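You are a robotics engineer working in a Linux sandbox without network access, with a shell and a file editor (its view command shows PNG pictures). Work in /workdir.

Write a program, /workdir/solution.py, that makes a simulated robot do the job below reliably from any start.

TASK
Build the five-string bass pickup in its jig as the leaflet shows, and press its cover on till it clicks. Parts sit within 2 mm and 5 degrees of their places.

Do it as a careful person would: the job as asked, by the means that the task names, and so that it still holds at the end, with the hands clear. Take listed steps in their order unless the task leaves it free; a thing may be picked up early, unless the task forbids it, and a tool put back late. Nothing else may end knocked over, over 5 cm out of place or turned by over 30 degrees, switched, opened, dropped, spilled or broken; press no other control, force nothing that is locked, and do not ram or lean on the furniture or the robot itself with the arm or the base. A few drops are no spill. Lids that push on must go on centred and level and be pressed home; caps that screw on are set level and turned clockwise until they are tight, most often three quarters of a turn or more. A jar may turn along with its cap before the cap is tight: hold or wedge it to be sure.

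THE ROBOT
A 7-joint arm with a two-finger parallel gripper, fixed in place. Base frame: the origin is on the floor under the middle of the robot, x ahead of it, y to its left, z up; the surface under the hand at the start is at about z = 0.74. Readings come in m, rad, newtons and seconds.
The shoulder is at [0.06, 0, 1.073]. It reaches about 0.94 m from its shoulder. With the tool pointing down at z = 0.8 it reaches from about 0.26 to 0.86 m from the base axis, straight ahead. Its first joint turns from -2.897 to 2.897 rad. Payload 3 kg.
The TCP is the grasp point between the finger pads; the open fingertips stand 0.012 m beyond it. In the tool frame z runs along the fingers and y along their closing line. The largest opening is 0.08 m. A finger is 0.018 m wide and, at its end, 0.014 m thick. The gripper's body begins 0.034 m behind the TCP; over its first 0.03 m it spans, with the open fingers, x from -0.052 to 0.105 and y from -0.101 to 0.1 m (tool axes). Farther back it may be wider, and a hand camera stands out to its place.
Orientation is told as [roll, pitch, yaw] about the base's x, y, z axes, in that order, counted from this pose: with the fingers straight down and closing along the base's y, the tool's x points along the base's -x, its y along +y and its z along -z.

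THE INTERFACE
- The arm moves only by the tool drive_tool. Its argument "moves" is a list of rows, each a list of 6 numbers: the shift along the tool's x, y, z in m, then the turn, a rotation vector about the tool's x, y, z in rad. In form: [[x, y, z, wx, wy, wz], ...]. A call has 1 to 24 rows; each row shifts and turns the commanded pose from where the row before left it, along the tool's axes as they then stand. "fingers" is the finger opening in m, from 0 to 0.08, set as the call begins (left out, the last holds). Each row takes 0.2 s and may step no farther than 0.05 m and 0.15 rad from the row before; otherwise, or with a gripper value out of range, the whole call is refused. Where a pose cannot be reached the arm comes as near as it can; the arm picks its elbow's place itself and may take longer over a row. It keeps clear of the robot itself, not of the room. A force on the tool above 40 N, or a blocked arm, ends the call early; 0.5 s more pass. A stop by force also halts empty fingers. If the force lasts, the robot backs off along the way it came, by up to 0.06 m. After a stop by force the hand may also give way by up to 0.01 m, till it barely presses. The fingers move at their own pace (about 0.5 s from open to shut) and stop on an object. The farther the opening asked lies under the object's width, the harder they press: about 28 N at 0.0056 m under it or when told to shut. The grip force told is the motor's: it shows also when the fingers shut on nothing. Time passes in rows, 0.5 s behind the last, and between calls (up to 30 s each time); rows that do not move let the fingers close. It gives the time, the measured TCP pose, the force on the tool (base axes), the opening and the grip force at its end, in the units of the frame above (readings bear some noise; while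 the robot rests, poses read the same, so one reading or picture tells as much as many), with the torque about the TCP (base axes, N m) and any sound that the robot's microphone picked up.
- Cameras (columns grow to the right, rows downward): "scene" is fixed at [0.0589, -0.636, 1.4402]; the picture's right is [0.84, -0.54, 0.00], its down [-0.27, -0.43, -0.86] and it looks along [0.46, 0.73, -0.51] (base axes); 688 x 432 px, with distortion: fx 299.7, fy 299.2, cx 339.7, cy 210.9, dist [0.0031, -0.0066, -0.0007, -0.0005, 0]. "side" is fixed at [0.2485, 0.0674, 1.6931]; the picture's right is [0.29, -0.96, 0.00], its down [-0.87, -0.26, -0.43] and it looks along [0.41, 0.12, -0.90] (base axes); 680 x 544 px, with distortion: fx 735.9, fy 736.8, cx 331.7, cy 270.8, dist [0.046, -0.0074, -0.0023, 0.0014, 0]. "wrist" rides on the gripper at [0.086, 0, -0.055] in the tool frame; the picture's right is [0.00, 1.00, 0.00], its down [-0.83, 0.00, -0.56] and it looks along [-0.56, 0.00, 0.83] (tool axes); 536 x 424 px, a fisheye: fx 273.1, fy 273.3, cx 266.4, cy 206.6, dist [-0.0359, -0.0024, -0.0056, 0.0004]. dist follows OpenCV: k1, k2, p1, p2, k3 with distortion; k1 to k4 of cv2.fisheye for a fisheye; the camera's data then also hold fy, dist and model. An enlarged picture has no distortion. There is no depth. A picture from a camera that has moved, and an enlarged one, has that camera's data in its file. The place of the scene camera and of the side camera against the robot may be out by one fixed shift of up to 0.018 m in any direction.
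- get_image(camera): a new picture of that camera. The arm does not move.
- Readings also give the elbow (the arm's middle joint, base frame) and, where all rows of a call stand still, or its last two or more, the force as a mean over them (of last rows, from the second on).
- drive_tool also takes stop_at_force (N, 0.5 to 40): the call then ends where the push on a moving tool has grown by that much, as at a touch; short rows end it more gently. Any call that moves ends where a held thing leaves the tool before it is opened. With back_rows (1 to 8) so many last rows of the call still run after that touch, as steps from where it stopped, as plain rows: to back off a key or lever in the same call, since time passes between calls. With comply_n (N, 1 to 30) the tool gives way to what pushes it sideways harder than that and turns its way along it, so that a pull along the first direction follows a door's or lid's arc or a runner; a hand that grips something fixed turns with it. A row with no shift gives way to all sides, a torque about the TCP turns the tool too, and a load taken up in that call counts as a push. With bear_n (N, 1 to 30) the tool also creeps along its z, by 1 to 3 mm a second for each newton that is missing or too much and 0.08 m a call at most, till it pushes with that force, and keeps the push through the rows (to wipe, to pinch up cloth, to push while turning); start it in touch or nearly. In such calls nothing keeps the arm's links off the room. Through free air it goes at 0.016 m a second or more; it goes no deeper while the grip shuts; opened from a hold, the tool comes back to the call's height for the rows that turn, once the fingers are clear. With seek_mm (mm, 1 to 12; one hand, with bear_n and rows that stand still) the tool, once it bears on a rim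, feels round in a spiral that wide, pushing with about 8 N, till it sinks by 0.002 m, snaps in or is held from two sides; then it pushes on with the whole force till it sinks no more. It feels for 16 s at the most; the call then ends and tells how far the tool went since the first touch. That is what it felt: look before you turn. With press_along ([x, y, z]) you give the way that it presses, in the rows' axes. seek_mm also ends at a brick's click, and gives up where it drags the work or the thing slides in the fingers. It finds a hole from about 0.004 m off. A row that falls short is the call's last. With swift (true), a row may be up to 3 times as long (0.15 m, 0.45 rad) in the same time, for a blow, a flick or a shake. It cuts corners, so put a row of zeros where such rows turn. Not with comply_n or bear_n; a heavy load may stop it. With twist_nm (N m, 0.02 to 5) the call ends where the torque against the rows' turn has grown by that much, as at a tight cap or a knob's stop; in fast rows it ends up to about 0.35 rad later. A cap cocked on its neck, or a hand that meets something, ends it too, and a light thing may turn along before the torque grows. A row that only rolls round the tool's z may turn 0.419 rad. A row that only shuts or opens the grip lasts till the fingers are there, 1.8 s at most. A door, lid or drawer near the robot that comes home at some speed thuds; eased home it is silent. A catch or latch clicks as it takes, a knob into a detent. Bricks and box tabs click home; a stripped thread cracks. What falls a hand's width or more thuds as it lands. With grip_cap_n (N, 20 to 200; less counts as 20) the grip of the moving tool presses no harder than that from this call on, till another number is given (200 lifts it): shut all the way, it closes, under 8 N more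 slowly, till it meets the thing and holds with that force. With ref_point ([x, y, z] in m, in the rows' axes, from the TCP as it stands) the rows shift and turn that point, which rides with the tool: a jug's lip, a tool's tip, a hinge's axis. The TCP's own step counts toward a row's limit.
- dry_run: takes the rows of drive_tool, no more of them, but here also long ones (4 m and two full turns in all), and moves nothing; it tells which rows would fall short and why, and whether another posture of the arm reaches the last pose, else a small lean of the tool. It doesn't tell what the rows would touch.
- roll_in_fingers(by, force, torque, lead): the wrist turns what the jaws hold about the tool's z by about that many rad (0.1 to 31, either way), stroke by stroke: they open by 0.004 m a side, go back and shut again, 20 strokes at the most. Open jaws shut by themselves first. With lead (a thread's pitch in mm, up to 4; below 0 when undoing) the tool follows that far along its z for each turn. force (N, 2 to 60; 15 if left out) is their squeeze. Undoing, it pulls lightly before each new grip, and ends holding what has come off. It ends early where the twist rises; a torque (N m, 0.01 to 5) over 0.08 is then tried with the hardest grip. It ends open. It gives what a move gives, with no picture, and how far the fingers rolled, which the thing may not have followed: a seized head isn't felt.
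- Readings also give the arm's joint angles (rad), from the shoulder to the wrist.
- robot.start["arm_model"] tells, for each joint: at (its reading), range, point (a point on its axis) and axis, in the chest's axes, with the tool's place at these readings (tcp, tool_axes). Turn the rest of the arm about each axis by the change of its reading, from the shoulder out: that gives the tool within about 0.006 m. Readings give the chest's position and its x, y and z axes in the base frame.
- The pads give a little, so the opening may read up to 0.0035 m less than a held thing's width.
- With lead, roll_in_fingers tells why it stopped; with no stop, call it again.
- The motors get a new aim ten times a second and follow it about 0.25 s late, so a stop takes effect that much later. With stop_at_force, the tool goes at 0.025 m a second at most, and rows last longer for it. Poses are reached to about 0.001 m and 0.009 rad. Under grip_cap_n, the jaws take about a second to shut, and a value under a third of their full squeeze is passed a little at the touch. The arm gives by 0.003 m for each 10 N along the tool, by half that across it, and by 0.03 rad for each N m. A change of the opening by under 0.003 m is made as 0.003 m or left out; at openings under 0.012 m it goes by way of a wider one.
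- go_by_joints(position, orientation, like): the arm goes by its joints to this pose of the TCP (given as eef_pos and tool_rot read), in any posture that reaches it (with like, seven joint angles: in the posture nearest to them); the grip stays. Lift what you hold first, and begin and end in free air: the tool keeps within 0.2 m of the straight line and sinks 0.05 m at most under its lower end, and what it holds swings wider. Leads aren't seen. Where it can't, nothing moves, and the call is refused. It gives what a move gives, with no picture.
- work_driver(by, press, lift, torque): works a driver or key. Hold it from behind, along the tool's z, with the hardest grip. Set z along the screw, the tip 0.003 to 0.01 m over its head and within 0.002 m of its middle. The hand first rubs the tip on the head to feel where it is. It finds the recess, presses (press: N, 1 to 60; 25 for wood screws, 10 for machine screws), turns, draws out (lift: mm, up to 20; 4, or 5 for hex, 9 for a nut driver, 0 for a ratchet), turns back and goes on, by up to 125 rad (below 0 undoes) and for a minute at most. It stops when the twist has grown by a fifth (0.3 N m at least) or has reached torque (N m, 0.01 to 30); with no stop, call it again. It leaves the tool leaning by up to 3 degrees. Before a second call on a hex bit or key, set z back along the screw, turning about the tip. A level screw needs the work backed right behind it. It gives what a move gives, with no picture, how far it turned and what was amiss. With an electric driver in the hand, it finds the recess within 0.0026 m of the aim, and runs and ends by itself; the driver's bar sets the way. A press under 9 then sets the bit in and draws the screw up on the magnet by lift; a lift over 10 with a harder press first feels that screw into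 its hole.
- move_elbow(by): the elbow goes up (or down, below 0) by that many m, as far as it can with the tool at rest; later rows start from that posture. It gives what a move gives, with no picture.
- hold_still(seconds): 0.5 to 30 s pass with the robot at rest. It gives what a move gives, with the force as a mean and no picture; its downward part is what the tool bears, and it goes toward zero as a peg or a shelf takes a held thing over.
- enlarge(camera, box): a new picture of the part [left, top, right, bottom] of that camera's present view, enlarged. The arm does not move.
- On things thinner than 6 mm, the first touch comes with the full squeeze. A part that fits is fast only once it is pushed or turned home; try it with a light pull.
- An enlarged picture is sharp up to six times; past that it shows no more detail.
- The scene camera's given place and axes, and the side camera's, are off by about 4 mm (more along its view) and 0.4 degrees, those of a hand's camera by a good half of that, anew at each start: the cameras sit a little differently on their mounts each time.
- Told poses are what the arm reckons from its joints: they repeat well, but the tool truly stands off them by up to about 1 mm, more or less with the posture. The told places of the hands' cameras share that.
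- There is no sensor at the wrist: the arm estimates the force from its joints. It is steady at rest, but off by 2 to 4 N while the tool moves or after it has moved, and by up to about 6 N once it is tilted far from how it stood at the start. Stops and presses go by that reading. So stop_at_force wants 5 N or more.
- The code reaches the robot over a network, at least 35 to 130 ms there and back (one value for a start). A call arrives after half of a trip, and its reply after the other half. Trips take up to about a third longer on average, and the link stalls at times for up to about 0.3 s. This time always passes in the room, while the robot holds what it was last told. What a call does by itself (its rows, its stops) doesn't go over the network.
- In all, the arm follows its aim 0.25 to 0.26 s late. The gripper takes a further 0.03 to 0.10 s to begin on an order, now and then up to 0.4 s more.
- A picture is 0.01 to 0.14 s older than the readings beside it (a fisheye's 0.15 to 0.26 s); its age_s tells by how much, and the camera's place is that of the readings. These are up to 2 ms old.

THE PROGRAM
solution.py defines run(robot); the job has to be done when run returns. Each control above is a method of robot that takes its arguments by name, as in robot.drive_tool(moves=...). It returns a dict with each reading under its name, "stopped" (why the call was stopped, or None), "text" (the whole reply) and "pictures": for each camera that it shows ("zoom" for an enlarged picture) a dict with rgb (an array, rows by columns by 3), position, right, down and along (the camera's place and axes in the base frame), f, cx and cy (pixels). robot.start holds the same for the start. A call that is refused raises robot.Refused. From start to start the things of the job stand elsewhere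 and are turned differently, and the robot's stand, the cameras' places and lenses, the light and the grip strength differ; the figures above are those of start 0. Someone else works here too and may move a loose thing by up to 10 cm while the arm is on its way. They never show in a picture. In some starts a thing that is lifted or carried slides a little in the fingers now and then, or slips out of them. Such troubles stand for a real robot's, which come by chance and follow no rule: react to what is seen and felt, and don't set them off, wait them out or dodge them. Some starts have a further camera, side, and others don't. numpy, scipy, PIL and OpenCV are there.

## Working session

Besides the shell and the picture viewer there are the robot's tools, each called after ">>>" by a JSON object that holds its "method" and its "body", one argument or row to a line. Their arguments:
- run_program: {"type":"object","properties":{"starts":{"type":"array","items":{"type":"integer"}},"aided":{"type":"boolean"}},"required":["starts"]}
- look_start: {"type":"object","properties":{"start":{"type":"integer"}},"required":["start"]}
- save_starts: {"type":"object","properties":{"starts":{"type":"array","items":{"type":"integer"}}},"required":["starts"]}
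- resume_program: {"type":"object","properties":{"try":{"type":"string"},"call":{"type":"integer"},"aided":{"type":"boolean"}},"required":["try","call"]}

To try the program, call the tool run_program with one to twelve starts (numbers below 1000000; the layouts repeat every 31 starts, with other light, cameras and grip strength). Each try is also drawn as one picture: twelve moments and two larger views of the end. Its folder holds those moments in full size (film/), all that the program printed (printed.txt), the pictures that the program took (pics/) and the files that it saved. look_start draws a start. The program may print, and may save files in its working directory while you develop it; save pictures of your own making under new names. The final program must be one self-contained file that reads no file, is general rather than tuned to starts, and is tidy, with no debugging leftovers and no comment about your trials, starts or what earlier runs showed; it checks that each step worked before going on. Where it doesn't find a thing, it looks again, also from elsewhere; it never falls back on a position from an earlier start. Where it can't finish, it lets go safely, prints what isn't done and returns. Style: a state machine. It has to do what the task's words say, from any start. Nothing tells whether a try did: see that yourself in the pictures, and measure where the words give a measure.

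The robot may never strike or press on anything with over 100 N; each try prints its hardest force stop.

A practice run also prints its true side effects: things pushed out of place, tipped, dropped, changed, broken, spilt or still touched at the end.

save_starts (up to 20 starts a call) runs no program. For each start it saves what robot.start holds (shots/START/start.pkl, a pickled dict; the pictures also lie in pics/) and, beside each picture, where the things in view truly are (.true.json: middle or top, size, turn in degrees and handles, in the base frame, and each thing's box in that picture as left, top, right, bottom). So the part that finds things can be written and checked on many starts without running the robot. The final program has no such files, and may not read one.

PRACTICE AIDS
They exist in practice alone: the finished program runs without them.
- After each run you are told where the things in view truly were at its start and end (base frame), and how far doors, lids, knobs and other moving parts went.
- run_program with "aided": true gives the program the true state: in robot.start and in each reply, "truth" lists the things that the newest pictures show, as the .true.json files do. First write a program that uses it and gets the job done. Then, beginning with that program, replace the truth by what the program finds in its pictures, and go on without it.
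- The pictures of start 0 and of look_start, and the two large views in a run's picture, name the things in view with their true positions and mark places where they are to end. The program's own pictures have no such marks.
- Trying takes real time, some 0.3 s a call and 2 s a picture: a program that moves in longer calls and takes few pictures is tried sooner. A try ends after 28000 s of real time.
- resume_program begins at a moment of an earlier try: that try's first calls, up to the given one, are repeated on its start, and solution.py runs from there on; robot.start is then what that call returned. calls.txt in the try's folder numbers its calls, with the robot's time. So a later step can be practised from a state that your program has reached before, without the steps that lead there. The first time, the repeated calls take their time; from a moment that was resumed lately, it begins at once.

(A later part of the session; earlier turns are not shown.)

```bash
cd /workdir && cat src/i_bench.py src/g_things.py
```

```text
# ---------------------------------------------------------------- what is known of the bench

class Bench:
    """The jig, the parts built into it, and all that lies round it."""

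    def __init__(self, jig):
        self.jig, self.table = jig, jig[2, 3]
        self.frame = Thing("jig", jig, margin=1)
        self.leaflet, self.stands, self.loose = [], [], []
        self.built = {}
        self.empty_places, self.refuted = [], set()
        self.tone = None

    def things(self, without=None):
        things = [self.frame, *self.leaflet, *self.stands, *self.built.values(), *self.loose]
        return [thing for thing in things if thing is not without]

    def ground(self, without=None):
        return Ground(self.jig, self.things(without))

    def near(self, point, without=None, distance=0.2):
        return [thing for thing in self.things(without) if norm(thing.middle - point) < distance]

    def free_seats(self, kind):
        return [index for index in range(len(SEATS[kind])) if (kind, index) not in self.built]

    def next_kind(self):
        return next((kind for kind in SEATS if self.free_seats(kind)), None)

    def last_kind(self):
        return list(self.built.values())[-1].kind

    def build(self, kind, index):
        self.built[kind, index] = Thing(kind, self.jig @ SEATS[kind][index], margin=1, built=True)

    def off_seat(self, kind, index, T):
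        """How far the middle line of a part's upper side lies beside its place, and how far above or below."""
        reach = 0 if kind == "pole" else SHAPES[kind].high[0]
        ends = np.array([(x, 0, SIDES[kind] * MM) for x in (-reach, reach)])
        found = apply(inverse(self.jig @ SEATS[kind][index]) @ T, ends)
        misses = found[found[:, 0].argsort()] - ends
        return norm(misses[:, :2]).max(), max(misses[:, 2], key=abs)

    def take_stock(self, views, along, before):
        """Finds afresh all that lies up to so far along the jig and before it."""
        def region(places):
            x, y = ((places - self.jig[:2, 3]) @ self.jig[:2, :2]).T
            return (np.abs(x) < along) & (-before < y) & (y < 0.24) & (norm(places - SHOULDER[:2]) < 0.92)

        leaflet = find_leaflet(views, self.jig)
        self.leaflet, self.stands, self.loose = [leaflet] if leaflet else self.leaflet, [], []
        bounds = apply(self.jig, [(x, y, 0) for x in (-along - 0.06, along + 0.06) for y in (-before - 0.03, 0.27)])
        relief = Relief(views, bounds.min(axis=0), bounds.max(axis=0), self.table, blockers=blockers_of(self.leaflet))
        self.tone = tone = table_tone(views)
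        for kind in ("tray", "holder"):
            self.stands += find_things(kind, 1, relief, tone, self.things(), region)
        for kind in ("plate", "cover", "coil", "magnet", "pole"):
            wanted = len(self.free_seats(kind))
            doubts = [place for other, place in self.empty_places if other == kind]
            found = find_things(kind, wanted + len(doubts), relief, tone, self.things(), region) if wanted else []
            self.loose += sorted(found, key=lambda thing: self.doubt_of(thing, doubts) - thing.merit)[:wanted]
        if not any(map(self.is_on_work, self.loose)):
            self.refuted.clear()

    def doubt_of(self, thing, places):
        """What is taken off a thing's merit for the places near it at which a close look showed nothing."""
        reach = (100 if self.is_on_work(thing) else 8) * MM
        return sum(0.12 for place in places if norm(thing.middle - place) < reach)

    def search_near(self, part, views):
        """The part, if close views show it clearly within a few centimetres of where it was thought to be."""
        def region(places):
            return norm(places - part.middle[:2]) < 30 * MM

        relief = Relief(views, part.middle - 0.1, part.middle + 0.1, self.table)
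        found = find_things(part.kind, 1, relief, self.tone, self.things(without=part), region)
        return next((thing for thing in found if thing.agreement > 0.55), None)

    def is_at_seat(self, kind, index, T, views):
        """Whether a part that the views show at this pose is in its seat, or straight above it."""
        beside, above = self.off_seat(kind, index, T)
        is_there = shows_pole(views, self.jig @ SEATS[kind][index]) if kind == "pole" else above > -2 * MM
        return beside < 2.5 * MM and is_there

    def is_down(self, kind, index, T):
        return self.off_seat(kind, index, T)[1] < 1.2 * MM

    def sight_at_seat(self, kind, index, views):
        """The pose of the part that the views show in this seat or straight above it; None if they show none."""
        seat = self.jig @ SEATS[kind][index]
        steps, enough = [(0, 0, z * MM, 0, 0, 0) for z in (0, 2.5, 5, 8, 12)], 0.6
        if kind == "coil":  # It can also settle askew, with a pin in one of its pole holes.
            steps, enough = steps + [(x * MM, 0, 0, 0, 0, 0) for x in (-8, 8, -11, 11)], 0.8
        blockers = blockers_of(self.near(seat[:3, 3], without=self.built.get((kind, index)), distance=0.08))
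        T, agreement = best_fit(kind, seat, views, spread_of(kind, 1.5 * MM, 0.05), 2 * MM, blockers, steps, enough)
        return T if agreement > 0.3 and self.is_at_seat(kind, index, T, views) else None

    def note_poles_in_holes(self, views):
        """Counts poles as built that show in holes thought to be empty. Tells whether there were any.

        A seat that a close look has refuted is left out: a pole lying across the hole looks much the same."""
        views = views_of(views, self.frame.middle)
        free = self.free_seats("pole") if views and self.next_kind() == "pole" else []
        filled = [index for index in free
                  if ("pole", index) not in self.refuted and self.sight_at_seat("pole", index, views) is not None]
        for index in filled:
            self.build("pole", index)
        return bool(filled)

    def is_on_work(self, thing):
        """Whether a loose thing lies where the pickup is built."""
        points = apply(inverse(self.jig), thing.surface())
        return (np.abs(points[:, :2]) < [54 * MM, 27 * MM]).all(axis=1).any()

    def is_borne_out(self, thing):
        """Whether close views agree well enough with a thing.

        A pole's plain sides may fade into the table, whereas the work is full of round edges that mimic one."""
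        if thing.kind == "pole":
            return thing.agreement > (0.55 if self.is_on_work(thing) else 0.3 if thing.on_table else 0.4)
        return thing.agreement > 0.4

    def uppermost(self, thing):
        """The thing itself, or the loose thing that has to come off it first."""
        return next((other for other in self.loose if other is not thing and thing.bears(other)
                     and other.middle[2] > thing.middle[2]), thing)

    def seat_goals(self, kind):
        """The poses that the next part of this kind may take in the jig."""
        yaws = np.radians(range(0, 360, 15) if kind == "pole" else (0, 180))
        seat = self.jig @ SEATS[kind][self.free_seats(kind)[0]]
        return [seat @ turn(Z * yaw) for yaw in yaws]

    def table_goals(self, part, ground, attitudes):
        """Poses, in these attitudes, at which the part has room on the table for what is to be done next."""
        places = apply(self.jig, grid((-0.3, -0.24), (0.3, 0.12), 15 * MM) @ np.eye(2, 3))
        places = places[np.abs(norm((places - SHOULDER)[:, :2]) - 0.56) < 0.16]
        gaps = cv2.distanceTransform((ground.heights < self.table + MM).astype(np.uint8), cv2.DIST_L2, 3) * MM
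        ample = (120 if part.kind == "pole" else 45) * MM
        goals = []
        for yaw in np.radians(range(0, 360, 30)):
            outline = apply(turn(Z * yaw) @ attitudes[0], part.shape.points[::10])
            room = gaps[ground.cells((places[:, None] + outline).reshape(-1, 3))].reshape(len(places), -1).min(axis=1)
            best = np.argmax(np.minimum(room, ample) - 0.03 * norm(places - part.middle))
            spot = flat_pose(*places[best], yaw)
            there = Thing(part.kind, spot @ attitudes[0])
            if tipping_ways(there, ground) if is_on_its_side(there) else is_easy(part.kind, there.T, ground):
                goals += [(room[best], spot @ attitude) for attitude in attitudes]
        most = max((room for room, _ in goals), default=0)
        return [goal for room, goal in goals if room > min(0.7 * most, 35 * MM)]


# ---------------------------------------------------------------- close looks

def reaches_in(view, point, doubt):
    """How far (in pixels, pass by pass) edges are sought for a thing that may be off by doubt."""
    first = doubt * view.focal / norm(view.camera[:3, 3] - point)
    return np.geomspace(max(first, 4), 2, 4)


def spread_of(kind, doubt, angle):
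    return np.r_[np.full(3, doubt), angle, angle, 0.001 if kind == "pole" else angle]


def best_fit(kind, guess, views, spread, doubt, blockers, steps=((0,) * 6,), enough=0.7):
    """The best fit that is reached from the guess or from some steps away from it."""
    best = guess, 0.0
    for step in steps:
        start = nudged(guess, np.asarray(step, float))
        reaches = reaches_in(views[-1], guess[:3, 3], doubt)
        found = fit(SHAPES[kind], start, views, spread, reaches, blockers)
        best = found if found[1] > best[1] + 0.04 else best
        if best[1] > enough:
            break
    return best


def fit_in_hand(kind, gripped, view):
    """The best fit of a held part, which may have slid or swung since it was gripped: the less, the likelier."""
    spread = spread_of(kind, np.array([0.6, 0.6, 1.2]) * MM, 0.04)
    reaches = reaches_in(view, apply(view.tool, gripped[:3, 3]), 2.5 * MM)
    slides = (0,) if kind == "pole" else range(-9, 10, 3)
    moves = itertools.product(slides, (0, -1.5, 2, 4, 7), (0, -3, 3, -7, 7, -12, 12, -18, 18))
    best, merit = None, -1.0
    for cost, slide, sag, swing in sorted((np.abs(move) @ (0.015, 0.008, 0.003), *move) for move in moves):
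        if merit > 0.85 - cost:
            break
        hand = shift(z=-sag * MM) @ view.tool @ shift(slide * MM) @ turn(Y * np.radians(swing))
        T, agreement = fit(SHAPES[kind], hand @ gripped, [view], spread, reaches)
        if agreement - cost > merit:
            best, merit = (T, agreement), agreement - cost
    return best


def vantages(eye, point, ground, twists):
    """Tool poses from which the hand camera looks down on a point, the best first."""
    azimuth = np.arctan2(*(point - SHOULDER)[1::-1])
    for distance, pitch, twist in itertools.product((0.2, 0.28), (15, 0, -15, -28), twists):
        yaw = azimuth + np.radians(twist)
        stand = eye.stand_off(point, distance, yaw, apply(turn(Z * yaw), Y * np.radians(pitch)))
        if strain_of(stand) < np.inf and ground.hand_room(stand, 0.08) > 25 * MM:
            yield stand


def shows_pole(views, seat):
    """Whether a pole's end shows at this seat: it is as bright as the coil round it, and an empty hole is dark."""
    def lightness(points):
        pixels = [np.clip(view.project(apply(seat, points)), 0, view.size - 1).astype(int) for view in views]
        return np.median([view.tones[at[:, 1], at[:, 0]].mean(axis=1) for view, at in zip(views, pixels)])

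    end, coil = np.array([circle(0, 0, SIDES["coil"] + 2.5, 2), circle(0, 0, SIDES["coil"], 7.5)]) * MM
    return lightness(end) > lightness(coil) - 0.7


def seen_again(part, guess, views, bench):
    """The part as close views show it, near the guess."""
    others = bench.near(part.middle, without=part)
    reaches = reaches_in(views[0], part.middle, 3 * MM)
    best = None
    for x, y in ((0, 0), (4, 0), (-4, 0), (0, 4), (0, -4)):
        thing = fit_thing(part.kind, shift(x * MM, y * MM) @ guess, views, bench.table, others, reaches)
        best = thing if best is None or thing.agreement > best.agreement else best
        if best.agreement > 0.7:
            break
    return best


# ---------------------------------------------------------------- finding the things on the table

class Thing:
    """Something at a pose. The hand keeps the margin (in mm) away from its sides."""

    def __init__(self, kind, T, agreement=1.0, margin=2, on_table=False, built=False):
        self.kind, self.shape, self.T = kind, SHAPES[kind], T
        self.agreement, self.margin, self.on_table, self.built = agreement, margin, on_table, built
        self.middle = apply(T, self.shape.middle)
        self.corners = apply(T, self.shape.corners)
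        self.close_views = []
        self.presses, self.felt_home = 0, False

    @cached_property
    def height_map(self):
        """The first cell and the heights of its upper side, in cells of a millimetre."""
        low = np.floor(self.corners.min(axis=0)[:2] / MM).astype(int) - self.margin - 1
        high = np.ceil(self.corners.max(axis=0)[:2] / MM).astype(int) + self.margin + 1
        heights = self.shape.top(self.T, grid(low, high, 1) * MM).reshape(high[::-1] - low[::-1] + 1)
        disc = cv2.getStructuringElement(cv2.MORPH_ELLIPSE, (2 * self.margin + 1,) * 2)
        return low, cv2.dilate(heights.astype(np.float32), disc)

    @property
    def merit(self):
        return self.agreement + 0.15 * self.on_table

    def surface(self, step=2 * MM):
        return upper_side(self.shape, self.T, step)

    def overlap(self, other):
        """The share of this thing's underside that lies inside or under the other."""
        height = SIDES.get(self.kind, 12) * MM
        points = 2 * apply(self.T, Z * height / 2) - self.surface()
        allowance = 2 * MM if self.kind == "pole" and other.built else max(0.42 * height, 4 * MM)
        return (other.shape.top(other.T, points[:, :2]) > points[:, 2] + allowance).mean()

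    def bears(self, other):
        """Whether the other thing lies over this one."""
        points = self.surface()
        return (other.shape.top(other.T, points[:, :2]) > points[:, 2] + 2 * MM).sum() >= 4


# The ways in which each kind shows from above: its warmth (log red over blue) and lightness against
# the table, the share of its upper side that has this colour, and its attitudes (lift in mm, pitch
# and roll in degrees).
Look = namedtuple("Look", "warmth lightness share attitudes")
FLAT = [(0, 0, 0), (7, 0, 0), (14, 0, 0)]
LOOKS = {
    "tray": [Look((0.5, 1.3), (-1.3, 0.0), 0.4, FLAT[:1])],
    "holder": [Look((0.5, 1.3), (-1.3, 0.0), 0.4, FLAT[:1])],
    "plate": [Look((0.9, 2.5), (-1.0, 1.2), 0.4, FLAT + [(0, 10, 0), (0, -10, 0), (0, 0, 16), (0, 0, -16)])],
    "cover": [Look((0.15, 0.6), (-2.0, 0.0), 0.5, FLAT + [(0, 10, 0), (0, -10, 0)])],
    "coil": [Look((0.25, 0.9), (0.1, 1.5), 0.4, FLAT + [(0, 13, 0), (0, -13, 0), (3, 0, 20), (3, 0, -20)]),
             Look((1.1, 2.6), (-1.1, 0.6), 0.4, [(0, 0, 90), (7, 0, 90), (0, 10, 90), (0, -10, 90)])],
    "magnet": [Look((0.17, 0.42), (-1.0, 0.1), 0.6,
                    FLAT + [(0, 0, 90)] + [(0, pitch, 0) for pitch in (-25, -13, 13, 25)])],
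    "pole": [Look((0.05, 0.7), (0.0, 1.5), 0.45, FLAT),
             Look((0.1, 0.7), (-0.5, 1.5), 0.6, [(lift, 90, 0) for lift in (0, 7, 14)])],
}
LEAST_AGREEMENT = {"tray": 0.35, "holder": 0.4, "plate": 0.4, "cover": 0.45, "coil": 0.48, "magnet": 0.5, "pole": 0.42}
LEAFLET_SLOPE = np.radians(62)


def gap_between(a, b):
    return norm(a.surface(5 * MM)[:, None, :2] - b.surface(5 * MM)[:, :2]).min()


def blockers_of(things):
    return [(thing.shape, thing.T) for thing in things]


def table_tone(views):
    return np.median(np.vstack([view.tones[::8, ::8].reshape(-1, 3) for view in views]), axis=0)


def looks_like(look, tones):
    """Which tones (counted from the table's) suit the look."""
    warmth, lightness = tones[..., 0] - tones[..., 2], tones.mean(axis=-1)
    return ((look.warmth[0] < warmth) & (warmth < look.warmth[1])
            & (look.lightness[0] < lightness) & (lightness < look.lightness[1]))


def views_of(views, point, count=4):
    """The views that show a point best."""
    offsets = [np.abs(view.project(point) / view.size - 0.5).max() for view in views]
    return [views[i] for i in np.argsort(offsets)[:count] if offsets[i] < 0.5]


def canonical(kind, T):
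    """The same body, with the axes chosen among those that its symmetry allows.

    z points up; for a thing on its side y does, and for a lying pole y is level."""
    shape, axes = SHAPES[kind], T[:3, :3]
    if kind == "pole":
        axis = axes[:, 2] * (1 if axes[2, 2] >= 0 else -1)
        level = unit(np.cross(axis, X if axis[2] > 0.99 else Z))
        axes = np.c_[np.cross(level, axis), level, axis]
    elif kind in ("coil", "magnet") and axes[2, 1] + axes[2, 2] < 0:
        axes = axes * [1, -1, -1]
    return pose(apply(T, shape.middle), axes) @ shift(*-shape.middle)


def settle_on_table(shape, T, table):
    """The nearest pose in which the shape lies square on the table."""
    face = np.abs(T[2, :3]).argmax()
    up = T[:3, face] * np.sign(T[2, face])
    level = turn(unit(np.cross(up, Z)) * np.arccos(min(up[2], 1))) @ pose(axes=T[:3, :3])
    level = shift(*apply(T, shape.middle) - apply(level, shape.middle)) @ level
    return shift(z=table - apply(level, shape.corners)[:, 2].min()) @ level


def fit_thing(kind, guess, views, table, others, reaches=(5, 3, 2)):
    """Fits a thing freely, but takes it to lie square on the table if that suits the views nearly as well."""
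    shape, blockers = SHAPES[kind], blockers_of(others)
    tilt = 0.15 if abs(guess[2, 2]) < 0.9 else 0.01
    turns = np.array([tilt, tilt, 0.001] if kind == "pole" else [0.15, 0.05, 0.05])
    T, agreement = fit(shape, guess, views, np.r_[[3 * MM] * 3, turns], reaches, blockers)
    T = canonical(kind, T)
    square = settle_on_table(shape, T, table)
    if norm(apply(square, shape.corners) - apply(T, shape.corners)).max() < 10 * MM:
        upright = np.abs(square[2, :3])
        firm = np.r_[(3 - 2.7 * upright) * MM, 0.001 + turns * upright]
        square, square_agreement = fit(shape, square, views, firm, reaches, blockers)
        propped = heights_of(others, apply(T, shape.points)[:, :2], table).max() > table
        if square_agreement > (0.95 if propped else 0.75) * agreement:
            return Thing(kind, settle_on_table(shape, square, table), square_agreement, on_table=True)
    return Thing(kind, T, agreement)


def find_leaflet(views, jig):
    """The leaflet, which leans back behind the jig: found by the bright edge at its foot."""
    strip = apply(jig, [(x, y, 0) for x in (-0.45, 0.45) for y in (0.1, 0.4)])
    relief = Relief(views, strip.min(axis=0), strip.max(axis=0), jig[2, 3], levels=1)
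    lightness = np.clip((relief.tones - table_tone(views)).mean(axis=-1), 0, 0.6)
    places = apply(jig, grid((-0.18, 0.15), (0.18, 0.34), 2 * MM) @ np.eye(2, 3))
    foot = np.linspace(-0.21, 0.21, 85)[:, None] * X
    ends = np.outer([1, -1], np.linspace(0.213, 0.24, 10)).reshape(-1, 1) * X + 2 * MM * Y
    best, leaflet = 0.2, None
    for yaw in yaw_of(jig) + np.radians(np.arange(-12, 12.1, 0.5)):
        bands = [apply(turn(Z * yaw), foot + Y * side * MM) for side in (-5, -2, 2, 5)]
        scores = [-0.5, -0.5, 0.5, 0.5] @ np.array([relief.gather(lightness, b, places).mean(axis=1) for b in bands])
        scores -= 0.15 * relief.gather(lightness, apply(turn(Z * yaw), ends), places).mean(axis=1)
        if scores.max() > best:
            best = scores.max()
            leaflet = Thing("leaflet", flat_pose(*places[scores.argmax()], yaw) @ turn(X * LEAFLET_SLOPE), margin=6)
    return leaflet


def heights_of(things, places, table):
    """The height of what is uppermost over each place (x, y)."""
    heights = np.full(len(places), table)
    for thing in things:
        corners = thing.corners[:, :2]
        near = ((places >= corners.min(axis=0)) & (places <= corners.max(axis=0))).all(axis=1)
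        if near.any():
            heights[near] = np.maximum(heights[near], thing.shape.top(thing.T, places[near]))
    return heights


def supported(thing, known, table):
    """Whether the thing comes down to the table or to a known thing; it may lie on a thin unknown one."""
    corners = thing.corners
    lowest = corners[:, 2].min()
    below = heights_of(known, thing.surface()[:, :2], table).max()
    return table - 4 * MM < lowest < below + (4 if thing.kind == "pole" else 13) * MM


def colour_share(thing, look, views, tone, others):
    """The share of the thing's upper side, as far as it shows, that has the look's colour."""
    points = thing.surface(1 * MM if thing.kind == "pole" else 3 * MM)
    tones = []
    for view in views:
        pixels = view.project(points)
        columns, rows = pixels[view.inside(pixels) & ~view.hidden(points, blockers_of(others))].astype(int).T
        tones.append(view.tones[rows, columns] - tone)
    return looks_like(look, np.vstack(tones)).sum() / max(sum(map(len, tones)), len(points) / 2)


def guesses_of(kind, look, relief, tone, known, region):
    """Poses at which a thing with this look may lie, the likeliest first."""
    shape = SHAPES[kind]
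    places = relief.places(np.ones(relief.size[::-1], bool), 1)[:, :2]
    floor = heights_of(known, places, relief.table).reshape(relief.size[::-1]) - relief.table
    levels = np.arange(len(relief.shown))[:, None, None] * relief.LEVEL
    suits = np.array([looks_like(look, tones - tone) for tones in relief.tones])
    suits &= relief.shown & ((levels > floor + 3 * MM) | (floor < MM))
    attitudes = [resting(shape, *attitude) for attitude in look.attitudes]
    if kind in SEATS:
        tops = {round(SEATS[thing.kind][0][2, 3] / MM) + SIDES[thing.kind] for thing in known if thing.built}
        attitudes += [shift(z=top * MM) @ attitudes[0] for top in tops | {round(SEATS["plate"][0][2, 3] / MM)}]
    if kind == "pole":
        suits &= levels < cv2.dilate(floor, np.ones((5, 5))) + apply(attitudes[0], shape.corners)[:, 2].max() + 3 * MM
    mask = cv2.blur(suits[1:].any(axis=0).astype(np.float32), (5, 5) if kind == "pole" else (9, 9)) > 0.3
    places = relief.places(mask & region(places).reshape(mask.shape), 1 if kind == "pole" else 2)
    if kind != "pole":
        yaws, turns = range(0, 180, 4), [0.15, 0.08, 0.03] if len(attitudes) > 1 else [0, 0, 0.03]
    else:
        yaws, turns = ([0], [0, 0, 0]) if look.attitudes is FLAT else (range(0, 180, 15), [0.15, 0.05, 0])
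    for guess in scan(relief, shape, attitudes, places, np.radians(yaws), 8 * MM, suits):
        yield climb(relief, shape, guess, np.array([0.003, 0.002, 0.003, *turns]))


def find_things(kind, wanted, relief, tone, known, region):
    """Up to so many things of a kind, besides the known ones."""
    found = []
    for look in LOOKS[kind]:
        others = known + found
        if sum(thing.on_table or thing.agreement > 0.6 for thing in found) >= wanted:
            break
        for guess in itertools.islice(guesses_of(kind, look, relief, tone, others, region), 12 + 3 * wanted):
            views = views_of(relief.views, apply(guess, SHAPES[kind].middle))
            if not views:
                continue
            thing = fit_thing(kind, guess, views, relief.table, others)
            views = views_of(relief.views, thing.middle)
            if (views and thing.agreement > LEAST_AGREEMENT[kind] and supported(thing, known, relief.table)
                    and colour_share(thing, look, views, tone, others) > look.share
                    and all(thing.overlap(other) < 0.5 for other in known)):
                found = best_apart(found + [thing], relief.views)
    return found[:wanted]


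def best_apart(things, views):
    """The things by falling merit, without those that are another reading of a better one."""
    def same(a, b):
        view = views_of(views, a.middle, 1)[0]
        hulls = [cv2.convexHull(view.project(thing.corners).astype(np.float32)) for thing in (a, b)]
        return cv2.intersectConvexConvex(*hulls)[0] > 0.45 * min(map(cv2.contourArea, hulls))

    kept = []
    for thing in sorted(things, key=lambda thing: -thing.merit):
        if not any(same(thing, other) for other in kept):
            kept.append(thing)
    return kept
```

```bash
cd /workdir && cat src/e_search.py src/d_eye.py src/b_shapes.py
```

```text
# ---------------------------------------------------------------- searching views for things

TABLE_GUESS = 0.74


class Relief:
    """Edges and colours of several views, gathered on a grid of places above a patch of the table.

    An edge is kept as a complex number with twice its direction as the angle."""

    LEVEL = 3 * MM

    def __init__(self, views, low, high, table, cell=1.5 * MM, levels=21, blockers=()):
        self.views, self.cell, self.table = views, cell, table
        self.origin = np.r_[low[:2], table]
        self.size = tuple(np.ceil((high[:2] - low[:2]) / cell).astype(int))
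        edges = np.zeros((levels, *self.size[::-1], 2), np.float32)
        tones = np.zeros((levels, *self.size[::-1], 3), np.float32)
        seen = np.zeros((levels, *self.size[::-1]), np.float32)
        for view in views:
            flat, shown = self.flatten(view, blockers)
            field = self.edge_field(flat, shown)
            flat = self.shrink(flat * shown[..., None])
            shown = self.shrink(shown)
            for level in range(levels):
                lift = self.lifting(view, level * self.LEVEL)
                for total, layer in ((edges, field), (tones, flat), (seen, shown)):
                    total[level] += cv2.warpAffine(layer, lift, self.size)
        for total in (edges, tones):
            total /= np.maximum(seen, 0.5)[..., None]
        self.edges, self.tones, self.shown = edges.view(np.complex64)[..., 0], tones, seen > 0.5

    def shrink(self, layer):
        return cv2.resize(layer, self.size, interpolation=cv2.INTER_AREA)

    def flatten(self, view, blockers):
        """The view as the table's plane would look from above, at half the cell size."""
        to_camera = inverse(view.camera)
        corner = apply(to_camera, self.origin - [self.cell / 4, self.cell / 4, 0])
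        lens = np.array([[view.focal, 0, view.centre[0]], [0, view.focal, view.centre[1]], [0, 0, 1]])
        warp = lens @ np.c_[to_camera[:3, :2] * self.cell / 2, corner]
        size, flags = (2 * self.size[0], 2 * self.size[1]), cv2.WARP_INVERSE_MAP | cv2.INTER_LINEAR
        flat = cv2.warpPerspective(view.tones, warp, size, flags=flags, borderMode=cv2.BORDER_REPLICATE)
        shown = cv2.warpPerspective(view.clear_mask(blockers), warp, size, flags=flags)
        ahead = np.add.outer(np.arange(size[1]) * warp[2, 1], np.arange(size[0]) * warp[2, 0]) + warp[2, 2]
        return flat, (shown * (ahead > 0)).astype(np.float32)

    def edge_field(self, flat, shown):
        dx, dy = (cv2.Sobel(flat, -1, *order, scale=1000 / 8) for order in ((1, 0), (0, 1)))
        strongest = (dx * dx + dy * dy).argmax(axis=2)[..., None]
        dx, dy = (np.take_along_axis(d, strongest, 2)[..., 0] for d in (dx, dy))
        on_edge = cv2.Canny(dx.astype(np.int16), dy.astype(np.int16), 15, 30, L2gradient=True) > 0
        power = dx * dx + dy * dy + 1e-6
        field = np.dstack([dy * dy - dx * dx, -2 * dx * dy]) * (on_edge * shown / power)[..., None]
        field = cv2.GaussianBlur(self.shrink(field.astype(np.float32)), (0, 0), 1.0) * 5
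        return field / np.maximum(norm(field), 1)[..., None]

    def lifting(self, view, height):
        """Moves a flattened view from the table's plane to one that is higher."""
        eye = (view.camera[:3, 3] - self.origin) / self.cell
        scale = 1 - height / self.cell / eye[2]
        return np.c_[np.eye(2) * scale, eye[:2] * (1 - scale)]

    def cells(self, points):
        index = np.rint((points - self.origin) / [self.cell, self.cell, self.LEVEL]).astype(np.int32)
        x, y, z = (np.clip(index[..., i], 0, n - 1) for i, n in enumerate(self.shown.shape[::-1]))
        return (z * self.size[1] + y) * self.size[0] + x

    def places(self, mask, every=2):
        """The table's points under the cells of a mask."""
        y, x = np.nonzero(mask[::every, ::every])
        return self.origin + np.c_[x, y, 0 * x] * self.cell * every

    def score(self, outline, positions, axes):
        """How well an outline lies on edges, for many poses at once."""
        points, tangents = outline
        cells = self.cells(positions[:, None] + points @ axes.transpose(0, 2, 1))
        return (self.edges.ravel()[cells] * unturn(tangents @ axes.transpose(0, 2, 1))).real.mean(axis=1)

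    def gather(self, volume, points, places):
        """The volume's values at the points, as they stand over each of many places."""
        middle = self.origin + np.r_[self.size, 0] // 2 * self.cell
        offsets = self.cells(middle + points) - self.cells(middle)
        return volume.ravel().take(self.cells(places)[:, None] + offsets, mode="clip")


def unturn(directions):
    return (directions[..., 0] - 1j * directions[..., 1]) ** 2


def outline_of(shape, attitude, count=64):
    """Points and directions of the edges that a shape in this attitude shows from above."""
    up = attitude[2, :3]
    index = shape.visible(shape.middle + up * 100)
    index = index[np.abs(shape.tangents[index] @ up) < 0.7]
    marks = np.cumsum(shape.weights[index])
    index = index[np.searchsorted(marks, (np.arange(count) + 0.5) / count * marks[-1])]
    return shape.points[index], shape.tangents[index]


def resting(shape, lift=0, pitch=0, roll=0):
    """A pose with the shape's middle over the origin and its lowest point at lift (mm and degrees)."""
    T = turn(Y * np.radians(pitch)) @ turn(X * np.radians(roll)) @ shift(*-shape.middle)
    return shift(z=lift * MM - apply(T, shape.corners)[:, 2].min()) @ T


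def upper_side(shape, T, step=2 * MM):
    corners = apply(T, shape.corners)
    places = grid(corners.min(axis=0) + step / 2, corners.max(axis=0), step)
    heights = shape.top(shift(z=1) @ T, places)
    return np.c_[places, heights - 1][heights > 0]


def scan(relief, shape, attitudes, places, yaws, apart, suits=None):
    """Yields the best poses, some way apart, among all places, yaws and attitudes.

    They are judged by the edges round them and, if given, by a volume that tells where the colour suits."""
    best = np.zeros(len(places))
    poses = np.zeros((len(places), 4, 4))
    for attitude in attitudes:
        points, tangents = outline_of(shape, attitude)
        face = upper_side(shape, attitude)
        face = np.random.default_rng(0).permutation(face)[:24]
        for yaw in yaws:
            T = turn(Z * yaw) @ attitude
            directions = unturn(tangents @ T[:3, :3].T).astype(np.complex64)
            scores = (relief.gather(relief.edges, apply(T, points), places) @ directions).real / len(points)
            if suits is not None:
                scores *= np.minimum(1.4 * relief.gather(suits, apply(turn(Z * yaw), face), places).mean(axis=1), 1)
            better = scores > best
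            best[better], poses[better] = scores[better], T
    poses[:, :3, 3] += places
    while best.max(initial=0) > 0.2:
        chosen = best.argmax()
        best[norm(places - places[chosen]) < apart] = 0
        yield poses[chosen]


def climb(relief, shape, T, spread):
    """Improves a pose by random trials that close in on the best."""
    outline, dice = outline_of(shape, T), np.random.default_rng(0)
    corners = shape.solids[0].corners
    for scale in (1.0, 1.0, 0.7, 0.7, 0.5, 0.35, 0.25):
        steps = np.vstack([np.zeros(6), dice.normal(size=(400, 6)) * spread * scale])
        axes = T[:3, :3] @ Rotation.from_rotvec(steps[:, 3:]).as_matrix()
        positions = apply(T, shape.middle + steps[:, :3]) - axes @ shape.middle
        sunk = relief.table - positions[:, 2] - (axes[:, 2] @ corners.T).min(axis=1)
        positions[:, 2] += np.maximum(sunk, 0)
        best = relief.score(outline, positions, axes).argmax()
        T = pose(positions[best], axes[best])
    return T


# ---------------------------------------------------------------- the hand camera

def camera_pose(picture):
    u, _, v = np.linalg.svd(np.array([picture["right"], picture["down"], picture["along"]]).T)
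    return pose(picture["position"], u @ v)


class View:
    """An enlarged (undistorted) picture of the hand camera."""

    def __init__(self, picture, eye, opening):
        self.eye, self.rgb = eye, picture["rgb"]
        self.focal, self.centre = picture["f"], np.array([picture["cx"], picture["cy"]])
        self.size = np.array(self.rgb.shape[1::-1])
        self.tool = camera_pose(picture) @ inverse(eye.told_mount)
        self.hand = hand_shape(round(opening, 4))
        self.tones = cv2.GaussianBlur(np.log(self.rgb.astype(np.float32) + 15), (0, 0), 0.9)

    @property
    def camera(self):
        return self.tool @ self.eye.mount

    def project(self, points):
        local = apply(inverse(self.camera), points)
        return local[..., :2] / np.maximum(local[..., 2:], 1e-3) * self.focal + self.centre

    def inside(self, pixels, margin=0):
        return ((pixels >= margin) & (pixels <= self.size - 1 - margin)).all(axis=-1)

    def hidden(self, points, blockers=()):
        """Which points lie behind the hand or behind one of the (shape, pose) blockers."""
        hidden = np.zeros(len(points), bool)
        for shape, T in [(self.hand, self.tool), *blockers]:
            to_shape = inverse(T)
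            hidden |= shape.hides(apply(to_shape, self.camera[:3, 3]), apply(to_shape, points))
        return hidden

    def clear_mask(self, blockers=()):
        """1 where the picture is free of the fingers and of the blockers."""
        mask = np.ones(self.rgb.shape[:2], np.float32)
        bodies = [apply(self.tool, solid.corners) for solid in self.hand.solids[1:]]
        for points in bodies + [apply(T, shape.points) for shape, T in blockers]:
            points = points[apply(inverse(self.camera), points)[:, 2] > 0.02]
            if len(points):
                cv2.fillConvexPoly(mask, cv2.convexHull(self.project(points).round().astype(np.int32)), 0)
        return cv2.erode(mask, np.ones((9, 9)), borderValue=0)


class Eye:
    """Takes views, and knows how the camera truly sits on the hand."""

    def __init__(self, arm):
        self.arm = arm
        self.lens = arm.reply["pictures"]["wrist"]
        self.told_mount = inverse(arm.pose) @ camera_pose(self.lens)
        self.mount = self.told_mount

    def fisheye_pixels(self, points):
        lens = self.lens
        local = apply(inverse(self.arm.pose @ self.mount), points)
        angle = np.arctan2(norm(local[:, :2]), local[:, 2])
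        radius = angle * np.polyval([*lens["dist"][::-1], 1], angle ** 2)
        return unit(local[:, :2]) * radius[:, None] * [lens["f"], lens["fy"]] + [lens["cx"], lens["cy"]]

    def look(self, points, margin=6):
        """An enlarged view that shows the points."""
        pixels = self.fisheye_pixels(points)
        limit = np.array(self.lens["rgb"].shape[1::-1]) - 1
        middle = np.clip((pixels.min(axis=0) + pixels.max(axis=0)) / 2, 0, limit)
        half = np.maximum(np.ptp(pixels, axis=0) / 2 + margin, 40)
        return self.enlarge(np.r_[np.maximum(middle - half, 0), np.minimum(middle + half, limit)])

    def enlarge(self, box):
        reply = self.arm.robot.enlarge(camera="wrist", box=[int(round(v)) for v in box])
        return View(reply["pictures"]["zoom"], self, self.arm.opening)

    def stand_off(self, point, distance, yaw, lean=(0, 0, 0)):
        """The tool pose from which the camera looks straight at the point."""
        axes = tool_pose((0, 0, 0), yaw, lean)
        return shift(*(point - apply(axes @ self.mount, Z * distance))) @ axes


# ---------------------------------------------------------------- fitting shapes to views

Match = namedtuple("Match", "points pixels normals weights expected")


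def match_edges(shape, T, view, reach, blockers=()):
    """Looks across each visible edge of the shape for the nearest edge in the picture."""
    index = shape.visible(apply(inverse(T), view.camera[:3, 3]))
    points = apply(T, shape.points[index])
    pixels = view.project(points)
    shown = view.inside(pixels, reach + 3) & ~view.hidden(points, blockers)
    index, pixels = index[shown], pixels[shown]
    if not len(index):
        return Match(np.zeros((0, 3)), pixels, pixels, np.zeros(0), 0.0)
    along = unit(view.project(apply(T, shape.points[index] + 0.1 * MM * shape.tangents[index])) - pixels)
    across = along[:, ::-1] * [1, -1]
    steps = np.arange(-np.ceil(reach) - 1, np.ceil(reach) + 1.1, 0.5)
    profile = 0
    for offset in (-1.5, 0, 1.5):
        probes = ((pixels + offset * along)[:, None] + steps[:, None] * across[:, None]).astype(np.float32)
        profile = profile + cv2.remap(view.tones, probes[..., 0], probes[..., 1], cv2.INTER_CUBIC) / 3
    slope = norm(profile[:, 2:] - profile[:, :-2])
    before, here, after, steps = slope[:, :-2], slope[:, 1:-1], slope[:, 2:], steps[2:-2]
    merit = np.where((here > before) & (here >= after), np.minimum(here, 0.15), 0)
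    merit = merit * np.exp(-0.5 * (steps / (0.6 * reach)) ** 2)
    best = np.arange(len(index)), merit.argmax(axis=1)
    bend = np.minimum(before[best] - 2 * here[best] + after[best], -1e-9)
    offsets = steps[best[1]] + 0.25 * (before[best] - after[best]) / bend
    weights = np.clip((here[best] - 0.035) / 0.1, 0, 1) * (merit[best] > 0) * shape.weights[index]
    found = weights > 0
    return Match(shape.points[index][found], (pixels + offsets[:, None] * across)[found],
                 across[found], weights[found], shape.weights[index].sum())


def edge_equations(match, T, view, reach):
    """Normal equations for a step of T, and how much of the edges agree with the picture."""
    in_camera = inverse(view.camera) @ T
    local = apply(in_camera, match.points)
    ray = local[:, :2] / local[:, 2:]
    misses = ((ray * view.focal + view.centre - match.pixels) * match.normals).sum(axis=1)
    pull = np.c_[match.normals, -(match.normals * ray).sum(axis=1)] * view.focal / local[:, 2:]
    pull = pull @ in_camera[:3, :3]
    J = np.c_[pull, np.cross(match.points, pull)]
    weights = match.weights / (1 + (misses / (0.3 * reach)) ** 2) / 4
    agreement = (match.weights * np.exp(-0.5 * misses ** 2)).sum()
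    return J.T @ (J * weights[:, None]), J.T @ (weights * misses), agreement


def fit(shape, guess, views, spread, reaches=(8, 5, 3, 2), blockers=(), start=None):
    """The pose near the guess (spread: its doubt along its own six axes) that suits the views best.

    Also gives the share of the visible edges that the pictures bear out."""
    prior = np.diag(np.asarray(spread, float) ** -2)
    T = guess if start is None else start
    for reach in reaches:
        matches = [match_edges(shape, T, view, reach, blockers) for view in views]
        for _ in range(3):
            H, g, agreement = map(sum, zip(*[edge_equations(m, T, v, reach) for m, v in zip(matches, views)]))
            T = nudged(T, -np.linalg.solve(H + prior, g + prior @ difference(guess, T)))
    return T, agreement / max(sum(m.expected for m in matches), 10)


# ---------------------------------------------------------------- the things of the job
# Each has its origin in the middle of its underside and its length along x.

QUADRANTS = list(itertools.product((1, -1), repeat=2))
ROWS = (11.6, -11.6)
HOLES = (-35.0, -17.5, 0.0, 17.5, 35.0)
PIN_X = 45.6


def bevelled(length, width, z0, z1, radius, bevel):
    levels = ((z0, bevel), (z0 + bevel, 0), (z1 - bevel, 0), (z1, bevel))
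    return Solid(*[rectangle(b - length / 2, length / 2 - b, b - width / 2, width / 2 - b, z, radius - b)
                   for z, b in levels])


def jig_shape():
    solids = [bevelled(149.6, 94.6, 0, 14, 2.5, 1.1), bevelled(92, 34, 13, 21.8, 1.2, 0.5)]
    levels = ((14, 0), (27, 0), (28.8, 1.1))
    for a, b in QUADRANTS:
        solids.append(Solid(*[rectangle(a * (53 + c), a * 57, b * 14, b * 30, z) for z, c in levels]))
        solids.append(Solid(*[rectangle(a * 39, a * 53, b * (26 + c), b * 30, z) for z, c in levels]))
    return Shape(solids, [rim(a * 67.1, b * 39.1, 14.6, 4) for a, b in QUADRANTS])


def plate_shape():
    solids = [slab(105, 50.8, 0, 2, 3)]
    for a, y in itertools.product((1, -1), ROWS):
        solids += [slab(3, 19, 2, 6.4, x=a * 41, y=y),
                   slab(14, 3, 2, 6.4, x=a * 32.5, y=y + 8), slab(14, 3, 2, 6.4, x=a * 32.5, y=y - 8),
                   lathe(a * PIN_X, y, (2, 3), (8, 3)),
                   lathe(a * PIN_X, y, (8, 1.6), (14.3, 1.6), (16, 0.7))]
    return Shape(solids)


def coil_shape():
    solids = [slab(100, 22, 0, 0.8, 7.5), slab(98, 20, 0.8, 11.2, 6.5), slab(100, 22, 11.2, 12, 7.5)]
    holes = [(x, 5.0) for x in HOLES] + [(x, 2.0) for x in (-PIN_X, PIN_X)]
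    return Shape(solids, [rim(x, 0, z, r, facing) for x, r in holes for z, facing in ((0, -1), (12, 1))])


@lru_cache(maxsize=None)
def hand_shape(opening):
    """The gripper in the tool frame, for an opening in m."""
    def finger(side, *levels):
        return Solid(*[rectangle(-w, w, side * (gap + inner), side * (gap + outer), z)
                       for z, w, inner, outer in levels])

    gap = opening / MM / 2
    solids = [slab(40, 204, -110, -34)]
    for side in (1, -1):
        solids += [finger(side, (-6, 9, 0, 14.8), (9, 9, 0, 14.8), (12, 6.5, 0, 14.8)),
                   finger(side, (-23, 10, 17, 25), (-6, 9, 8, 15.5)),
                   finger(side, (-34, 10.5, 10.5, 25), (-22, 10, 10.5, 25))]
    return Shape(solids)


@lru_cache(maxsize=None)
def hand_points(opening):
    """Points all over the hand, with its camera and wrist, for telling how near it comes to things."""
    body = Solid(rectangle(-32, 32, -102, 102, -110), rectangle(-32, 32, -102, 102, -48),
                 rectangle(-22, 22, -101, 101, -34))
    bulk = Shape([body, slab(32, 60, -80, -34, x=-36), slab(76, 36, -80, -38, x=68),
                  lathe(0, 0, (-300, 55), (-110, 55), corners=8)], spacing=7)
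    tips = [(x, side * (opening / MM / 2 + y), 12) for x in (-3, 0, 3) for y in (3, 6, 9, 12) for side in (1, -1)]
    return np.vstack([bulk.points, Shape(hand_shape(opening).solids[1:], spacing=2.5).points, np.array(tips) * MM])


SHAPES = {
    "jig": jig_shape(),
    "plate": plate_shape(),
    "magnet": Shape([slab(78, 12, 0, 6)], spacing=1.0),
    "coil": coil_shape(),
    "pole": Shape([lathe(0, 0, (0, 4.05), (0.7, 4.75), (16.3, 4.75), (17, 4.05), corners=48)], spacing=0.5),
    "cover": Shape([slab(104.8, 51, 0, 21, 2.8)], [rim(x, y, 21, 5.33) for x in HOLES for y in ROWS]),
    "tray": Shape([slab(240, 90, 0, 6)] + [slab(247, 8, 6, 15, y=y) for y in (28, -28)], spacing=3),
    "leaflet": Shape([slab(420, 297, -1, 0, y=148.5)], spacing=5),
    "holder": Shape([slab(150, 70, 0, 12.6)],
                    [rim(x, y, 12.6, 5.4) for x in range(-60, 61, 30) for y in (20, -20)], spacing=2),
}

# The height of each part's sides (mm), and its seats on the jig in the leaflet's order.
SIDES = {"plate": 2, "magnet": 6, "coil": 12, "pole": 17, "cover": 21}
SEATS = {
    "plate": [shift(z=22 * MM)],
    "magnet": [shift(0, y * MM, 24 * MM) for y in ROWS],
    "coil": [shift(0, y * MM, 30 * MM) for y in ROWS],
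    "pole": [shift(x * MM, y * MM, 30 * MM) for y in ROWS for x in HOLES],
    "cover": [shift(z=23.4 * MM)],
}
```

```bash
cd /workdir && cat dev/show.py && python dev/show.py runs/053_start286 102p 103p 121p 122p
```

```text
"""python dev/show.py rundir n [n...] -> v/a.png"""
exec(open('lib.py').read()); exec(open('dev/tools.py').read())
import sys
def load(d,n):
    f=open(f'{d}/v{int(n):03d}.pkl','rb'); p,op,told,mount=_pk.load(f); p['rgb']=cv2.imdecode(p['rgb'],1)
    class E: pass
    e=E(); e.told_mount=told; e.mount=mount; v=View(p,e,op); fits=[]
    while True:
        try: fits.append(_pk.load(f))
        except EOFError: break
    return v,fits
if __name__=='__main__':
    ims=[]
    for n in sys.argv[2:]:
        plain=n.endswith('p'); v,fits=load(sys.argv[1],n.rstrip('p'))
        if fits: v.tool=fits[-1][3]
        im=draw(v,[] if plain else [(SHAPES[k],T) for k,g,T,_,_ in fits],scale=1.0 if len(sys.argv)>4 else 1.4)
        cv2.putText(im,n,(5,20),0,0.7,(255,255,255),2); ims.append(im)
    H=max(i.shape[0] for i in ims); W=max(i.shape[1] for i in ims); c=min(len(ims),2 if len(ims)<5 else 3)
    out=np.zeros((H*-(-len(ims)//c),W*c,3),np.uint8)
    for k,i in enumerate(ims): out[k//c*H:k//c*H+i.shape[0],k%c*W:k%c*W+i.shape[1]]=i
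    cv2.imwrite('v/a.png',out)
```

View /workdir/v/a.png

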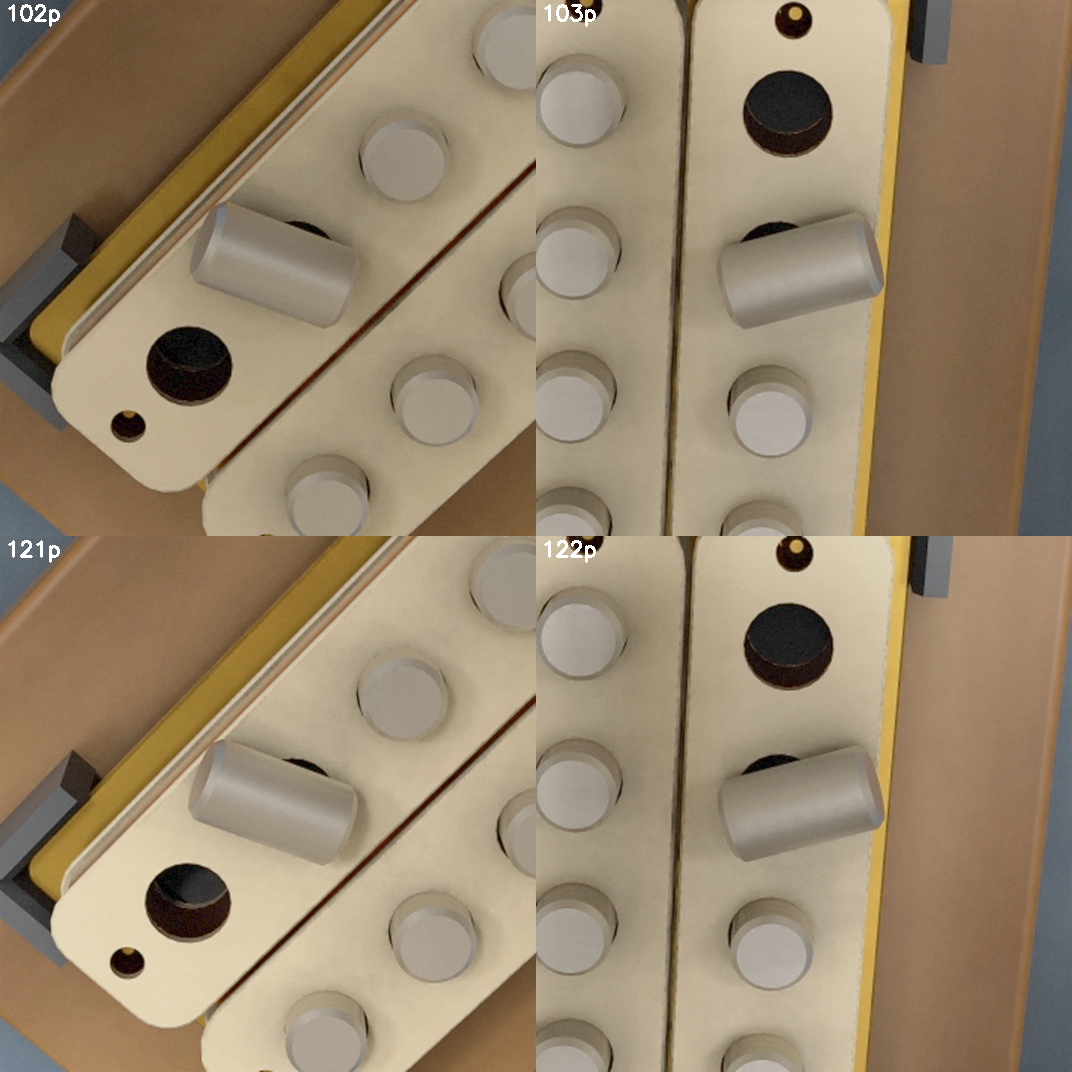

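```bash
cd /workdir && python dev/show.py runs/053_start286 102 103 121 122; cat dev/trace.py | head -150
```

```text
import time as _t, traceback as _tb, sys as _sys
_LOGF=open('log.txt','w',buffering=1)
def L(*a): print(*a,file=_LOGF)
_JOB=[None]; _CALLS=[0]
def _wrap_state(name):
    f=getattr(Job,name)
    def g(self):
        _JOB[0]=self; t0=_t.process_time()
        L(f'== {name} call{_CALLS[0]} t{self.arm.reply["clock"]:.0f}', (self.plan.part.kind if self.plan else ''))
        try: r=f(self)
        except Trouble as e:
            L('   TROUBLE',e); print(f'T[{name} c{_CALLS[0]}] {str(e)[:70]}'); raise
        except Exception as e:
            L(_tb.format_exc()); print('EXC',name,repr(e)[:200]); _dump(); raise
        b=self.bench
        if name=='locate': L('   jig',pstr(b.jig),'mount',dstr(self.eye.told_mount,self.eye.mount))
        if name=='survey':
            for t in b.stands+b.leaflet+b.loose: L('   ',t.kind,t.middle*1e3,f'{t.agreement:.2f}',t.on_table,'toppled' if is_toppled(t) else '')
        if name=='choose' and self.plan and r is not State.FINISH:
            p=self.plan; L('   ',p.state.name,p.then,p.part.kind,p.part.middle*1e3,f'{_t.process_time()-t0:.1f}s')
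            if p.state is State.PICK: L('    held',pstr(p.way.held@pose(axes=DOWN)),'open',round(p.way.opening*1e3))
        if name in('drag','tip','set_down','press'): print(f'{name}({self.plan.part.kind})',end=' ')
        if name=='finish': _dump(); print(f'calls {_CALLS[0]} clock {self.arm.reply["clock"]:.0f} clicks {self.arm.clicks}')
        return r
    setattr(Job,name,g)
for _s in State:
    if _s is not State.END: _wrap_state(_s.name.lower())
def _dump():
    j=_JOB[0]
    if j and j.bench: _pk.dump(dict(jig=j.bench.jig,told=j.eye.told_mount,mount=j.eye.mount),open('cal.pkl','wb'))
_vinit2=View.__init__
def _vi2(self,picture,eye,opening):
    _vinit2(self,picture,eye,opening); _LOG[-1]=None; _CALLS[0]+=1
    p=dict(picture); p['rgb']=cv2.imencode('.jpg',picture['rgb'],[cv2.IMWRITE_JPEG_QUALITY,97])[1]
    _pk.dump((p,opening,eye.told_mount,eye.mount),open(f'v{self.n:03d}.pkl','wb'))
View.__init__=_vi2
_read=Arm.read
def _rd(self,reply):
    _read(self,reply); _CALLS[0]+=1
    extra={k:v for k,v in reply.items() if k not in ('pictures','text','stopped','eef_pos','tool_rot','wrist_force','ft_torque','gripper_width','finger_force','clock') and 'joint' not in k and 'chest' not in k and 'elbow' not in k and k not in('arm_model','mean force','stops so far') and not (k.startswith('stopped in') and 'as was asked' in str(v))}
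    if extra or 'click' in reply.get('text','') or 'thud' in reply.get('text',''): L('      EXTRA',str(extra)[:200],reply['wrist_force'],self.pose[:3,3]*1e3)
Arm.read=_rd
_feel=Arm.feel
def _fl(self,goal,force=6):
    r=_feel(self,goal,force); L('      feel',force,r,'left',(goal-self.pose)[:3,3]*1e3,'F',np.array(self.reply['wrist_force'])); return r
Arm.feel=_fl
_fing=Arm.fingers
def _fg(self,opening):
    _fing(self,opening); L(f'      fingers {opening*1e3:.1f} -> {self.opening*1e3:.1f} z {self.pose[2,3]*1e3:.1f} grip {self.reply["finger_force"]}')
Arm.fingers=_fg
_bf=best_fit
def best_fit(kind,guess,views,spread,doubt,blockers,steps=((0,)*6,),enough=0.7):
    T,q=_bf(kind,guess,views,spread,doubt,blockers,steps,enough)
    L(f'      fit {kind} v{[v.n for v in views]} {dstr(guess,T)} {q:.2f}')
    for v in views[-1:]: _pk.dump((kind,guess,T,v.tool,[(k,B) for sh,B in blockers for k in SHAPES if SHAPES[k] is sh]),open(f'v{v.n:03d}.pkl','ab'))
    return T,q
_sa=seen_again
def seen_again(part,guess,views,bench):
    t=_sa(part,guess,views,bench); view=views[-1]; L(f'      seen {part.kind} v{view.n} {(t.middle-part.middle)*1e3} {t.agreement:.2f} {t.on_table} tilt {np.degrees(np.arccos(min(1,t.T[2,2]))):.1f}')
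    _pk.dump((part.kind,part.T,t.T,view.tool,[]),open(f'v{view.n:03d}.pkl','ab')); return t
_centre=Job.centre
def _ce(self,target):
    c=_CALLS[0]; _centre(self,target); L(f'      centred in {_CALLS[0]-c}:',dstr(target,self.arm.pose@self.held)); self._target=target
Job.centre=_ce
_lg=Job.let_go
def _lg2(self):
    if self.held is not None and hasattr(self,'_target'): L('      let go at',dstr(shift(z=-(HANDLING[self.plan.part.kind].entry+3)*MM)@self._target,self.arm.pose@self.held))
    _lg(self)
Job.let_go=_lg2
MOST_SETBACKS=9
MOST_STEPS=190
_sn=Bench.search_near
def _sn2(self,part,views):
    t=_sn(self,part,views); L('      search_near',t and ((t.middle-part.middle)*1e3,round(t.agreement,2),t.on_table)); print(f'near({part.kind},{bool(t)})',end=' '); return t
Bench.search_near=_sn2
_fih=fit_in_hand
def fit_in_hand(kind,gripped,view):
    t0=_t.process_time(); T,q=_fih(kind,gripped,view)
    L(f'      fit {kind} v[{view.n}] {dstr(view.tool@gripped,T)} {q:.2f} hand {_t.process_time()-t0:.1f}s')
    _pk.dump((kind,view.tool@gripped,T,view.tool,[]),open(f'v{view.n:03d}.pkl','ab')); return T,q
_re=Arm.raise_elbow
def _re2(self):
    a=self.reply['joint angles']; p=self.pose; _re(self)
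    if a is not self.reply['joint angles']: L('      elbow',np.array(a),np.array(self.reply['joint angles']),dstr(p,self.pose)); print('elbow',end=' ')
Arm.raise_elbow=_re2
```

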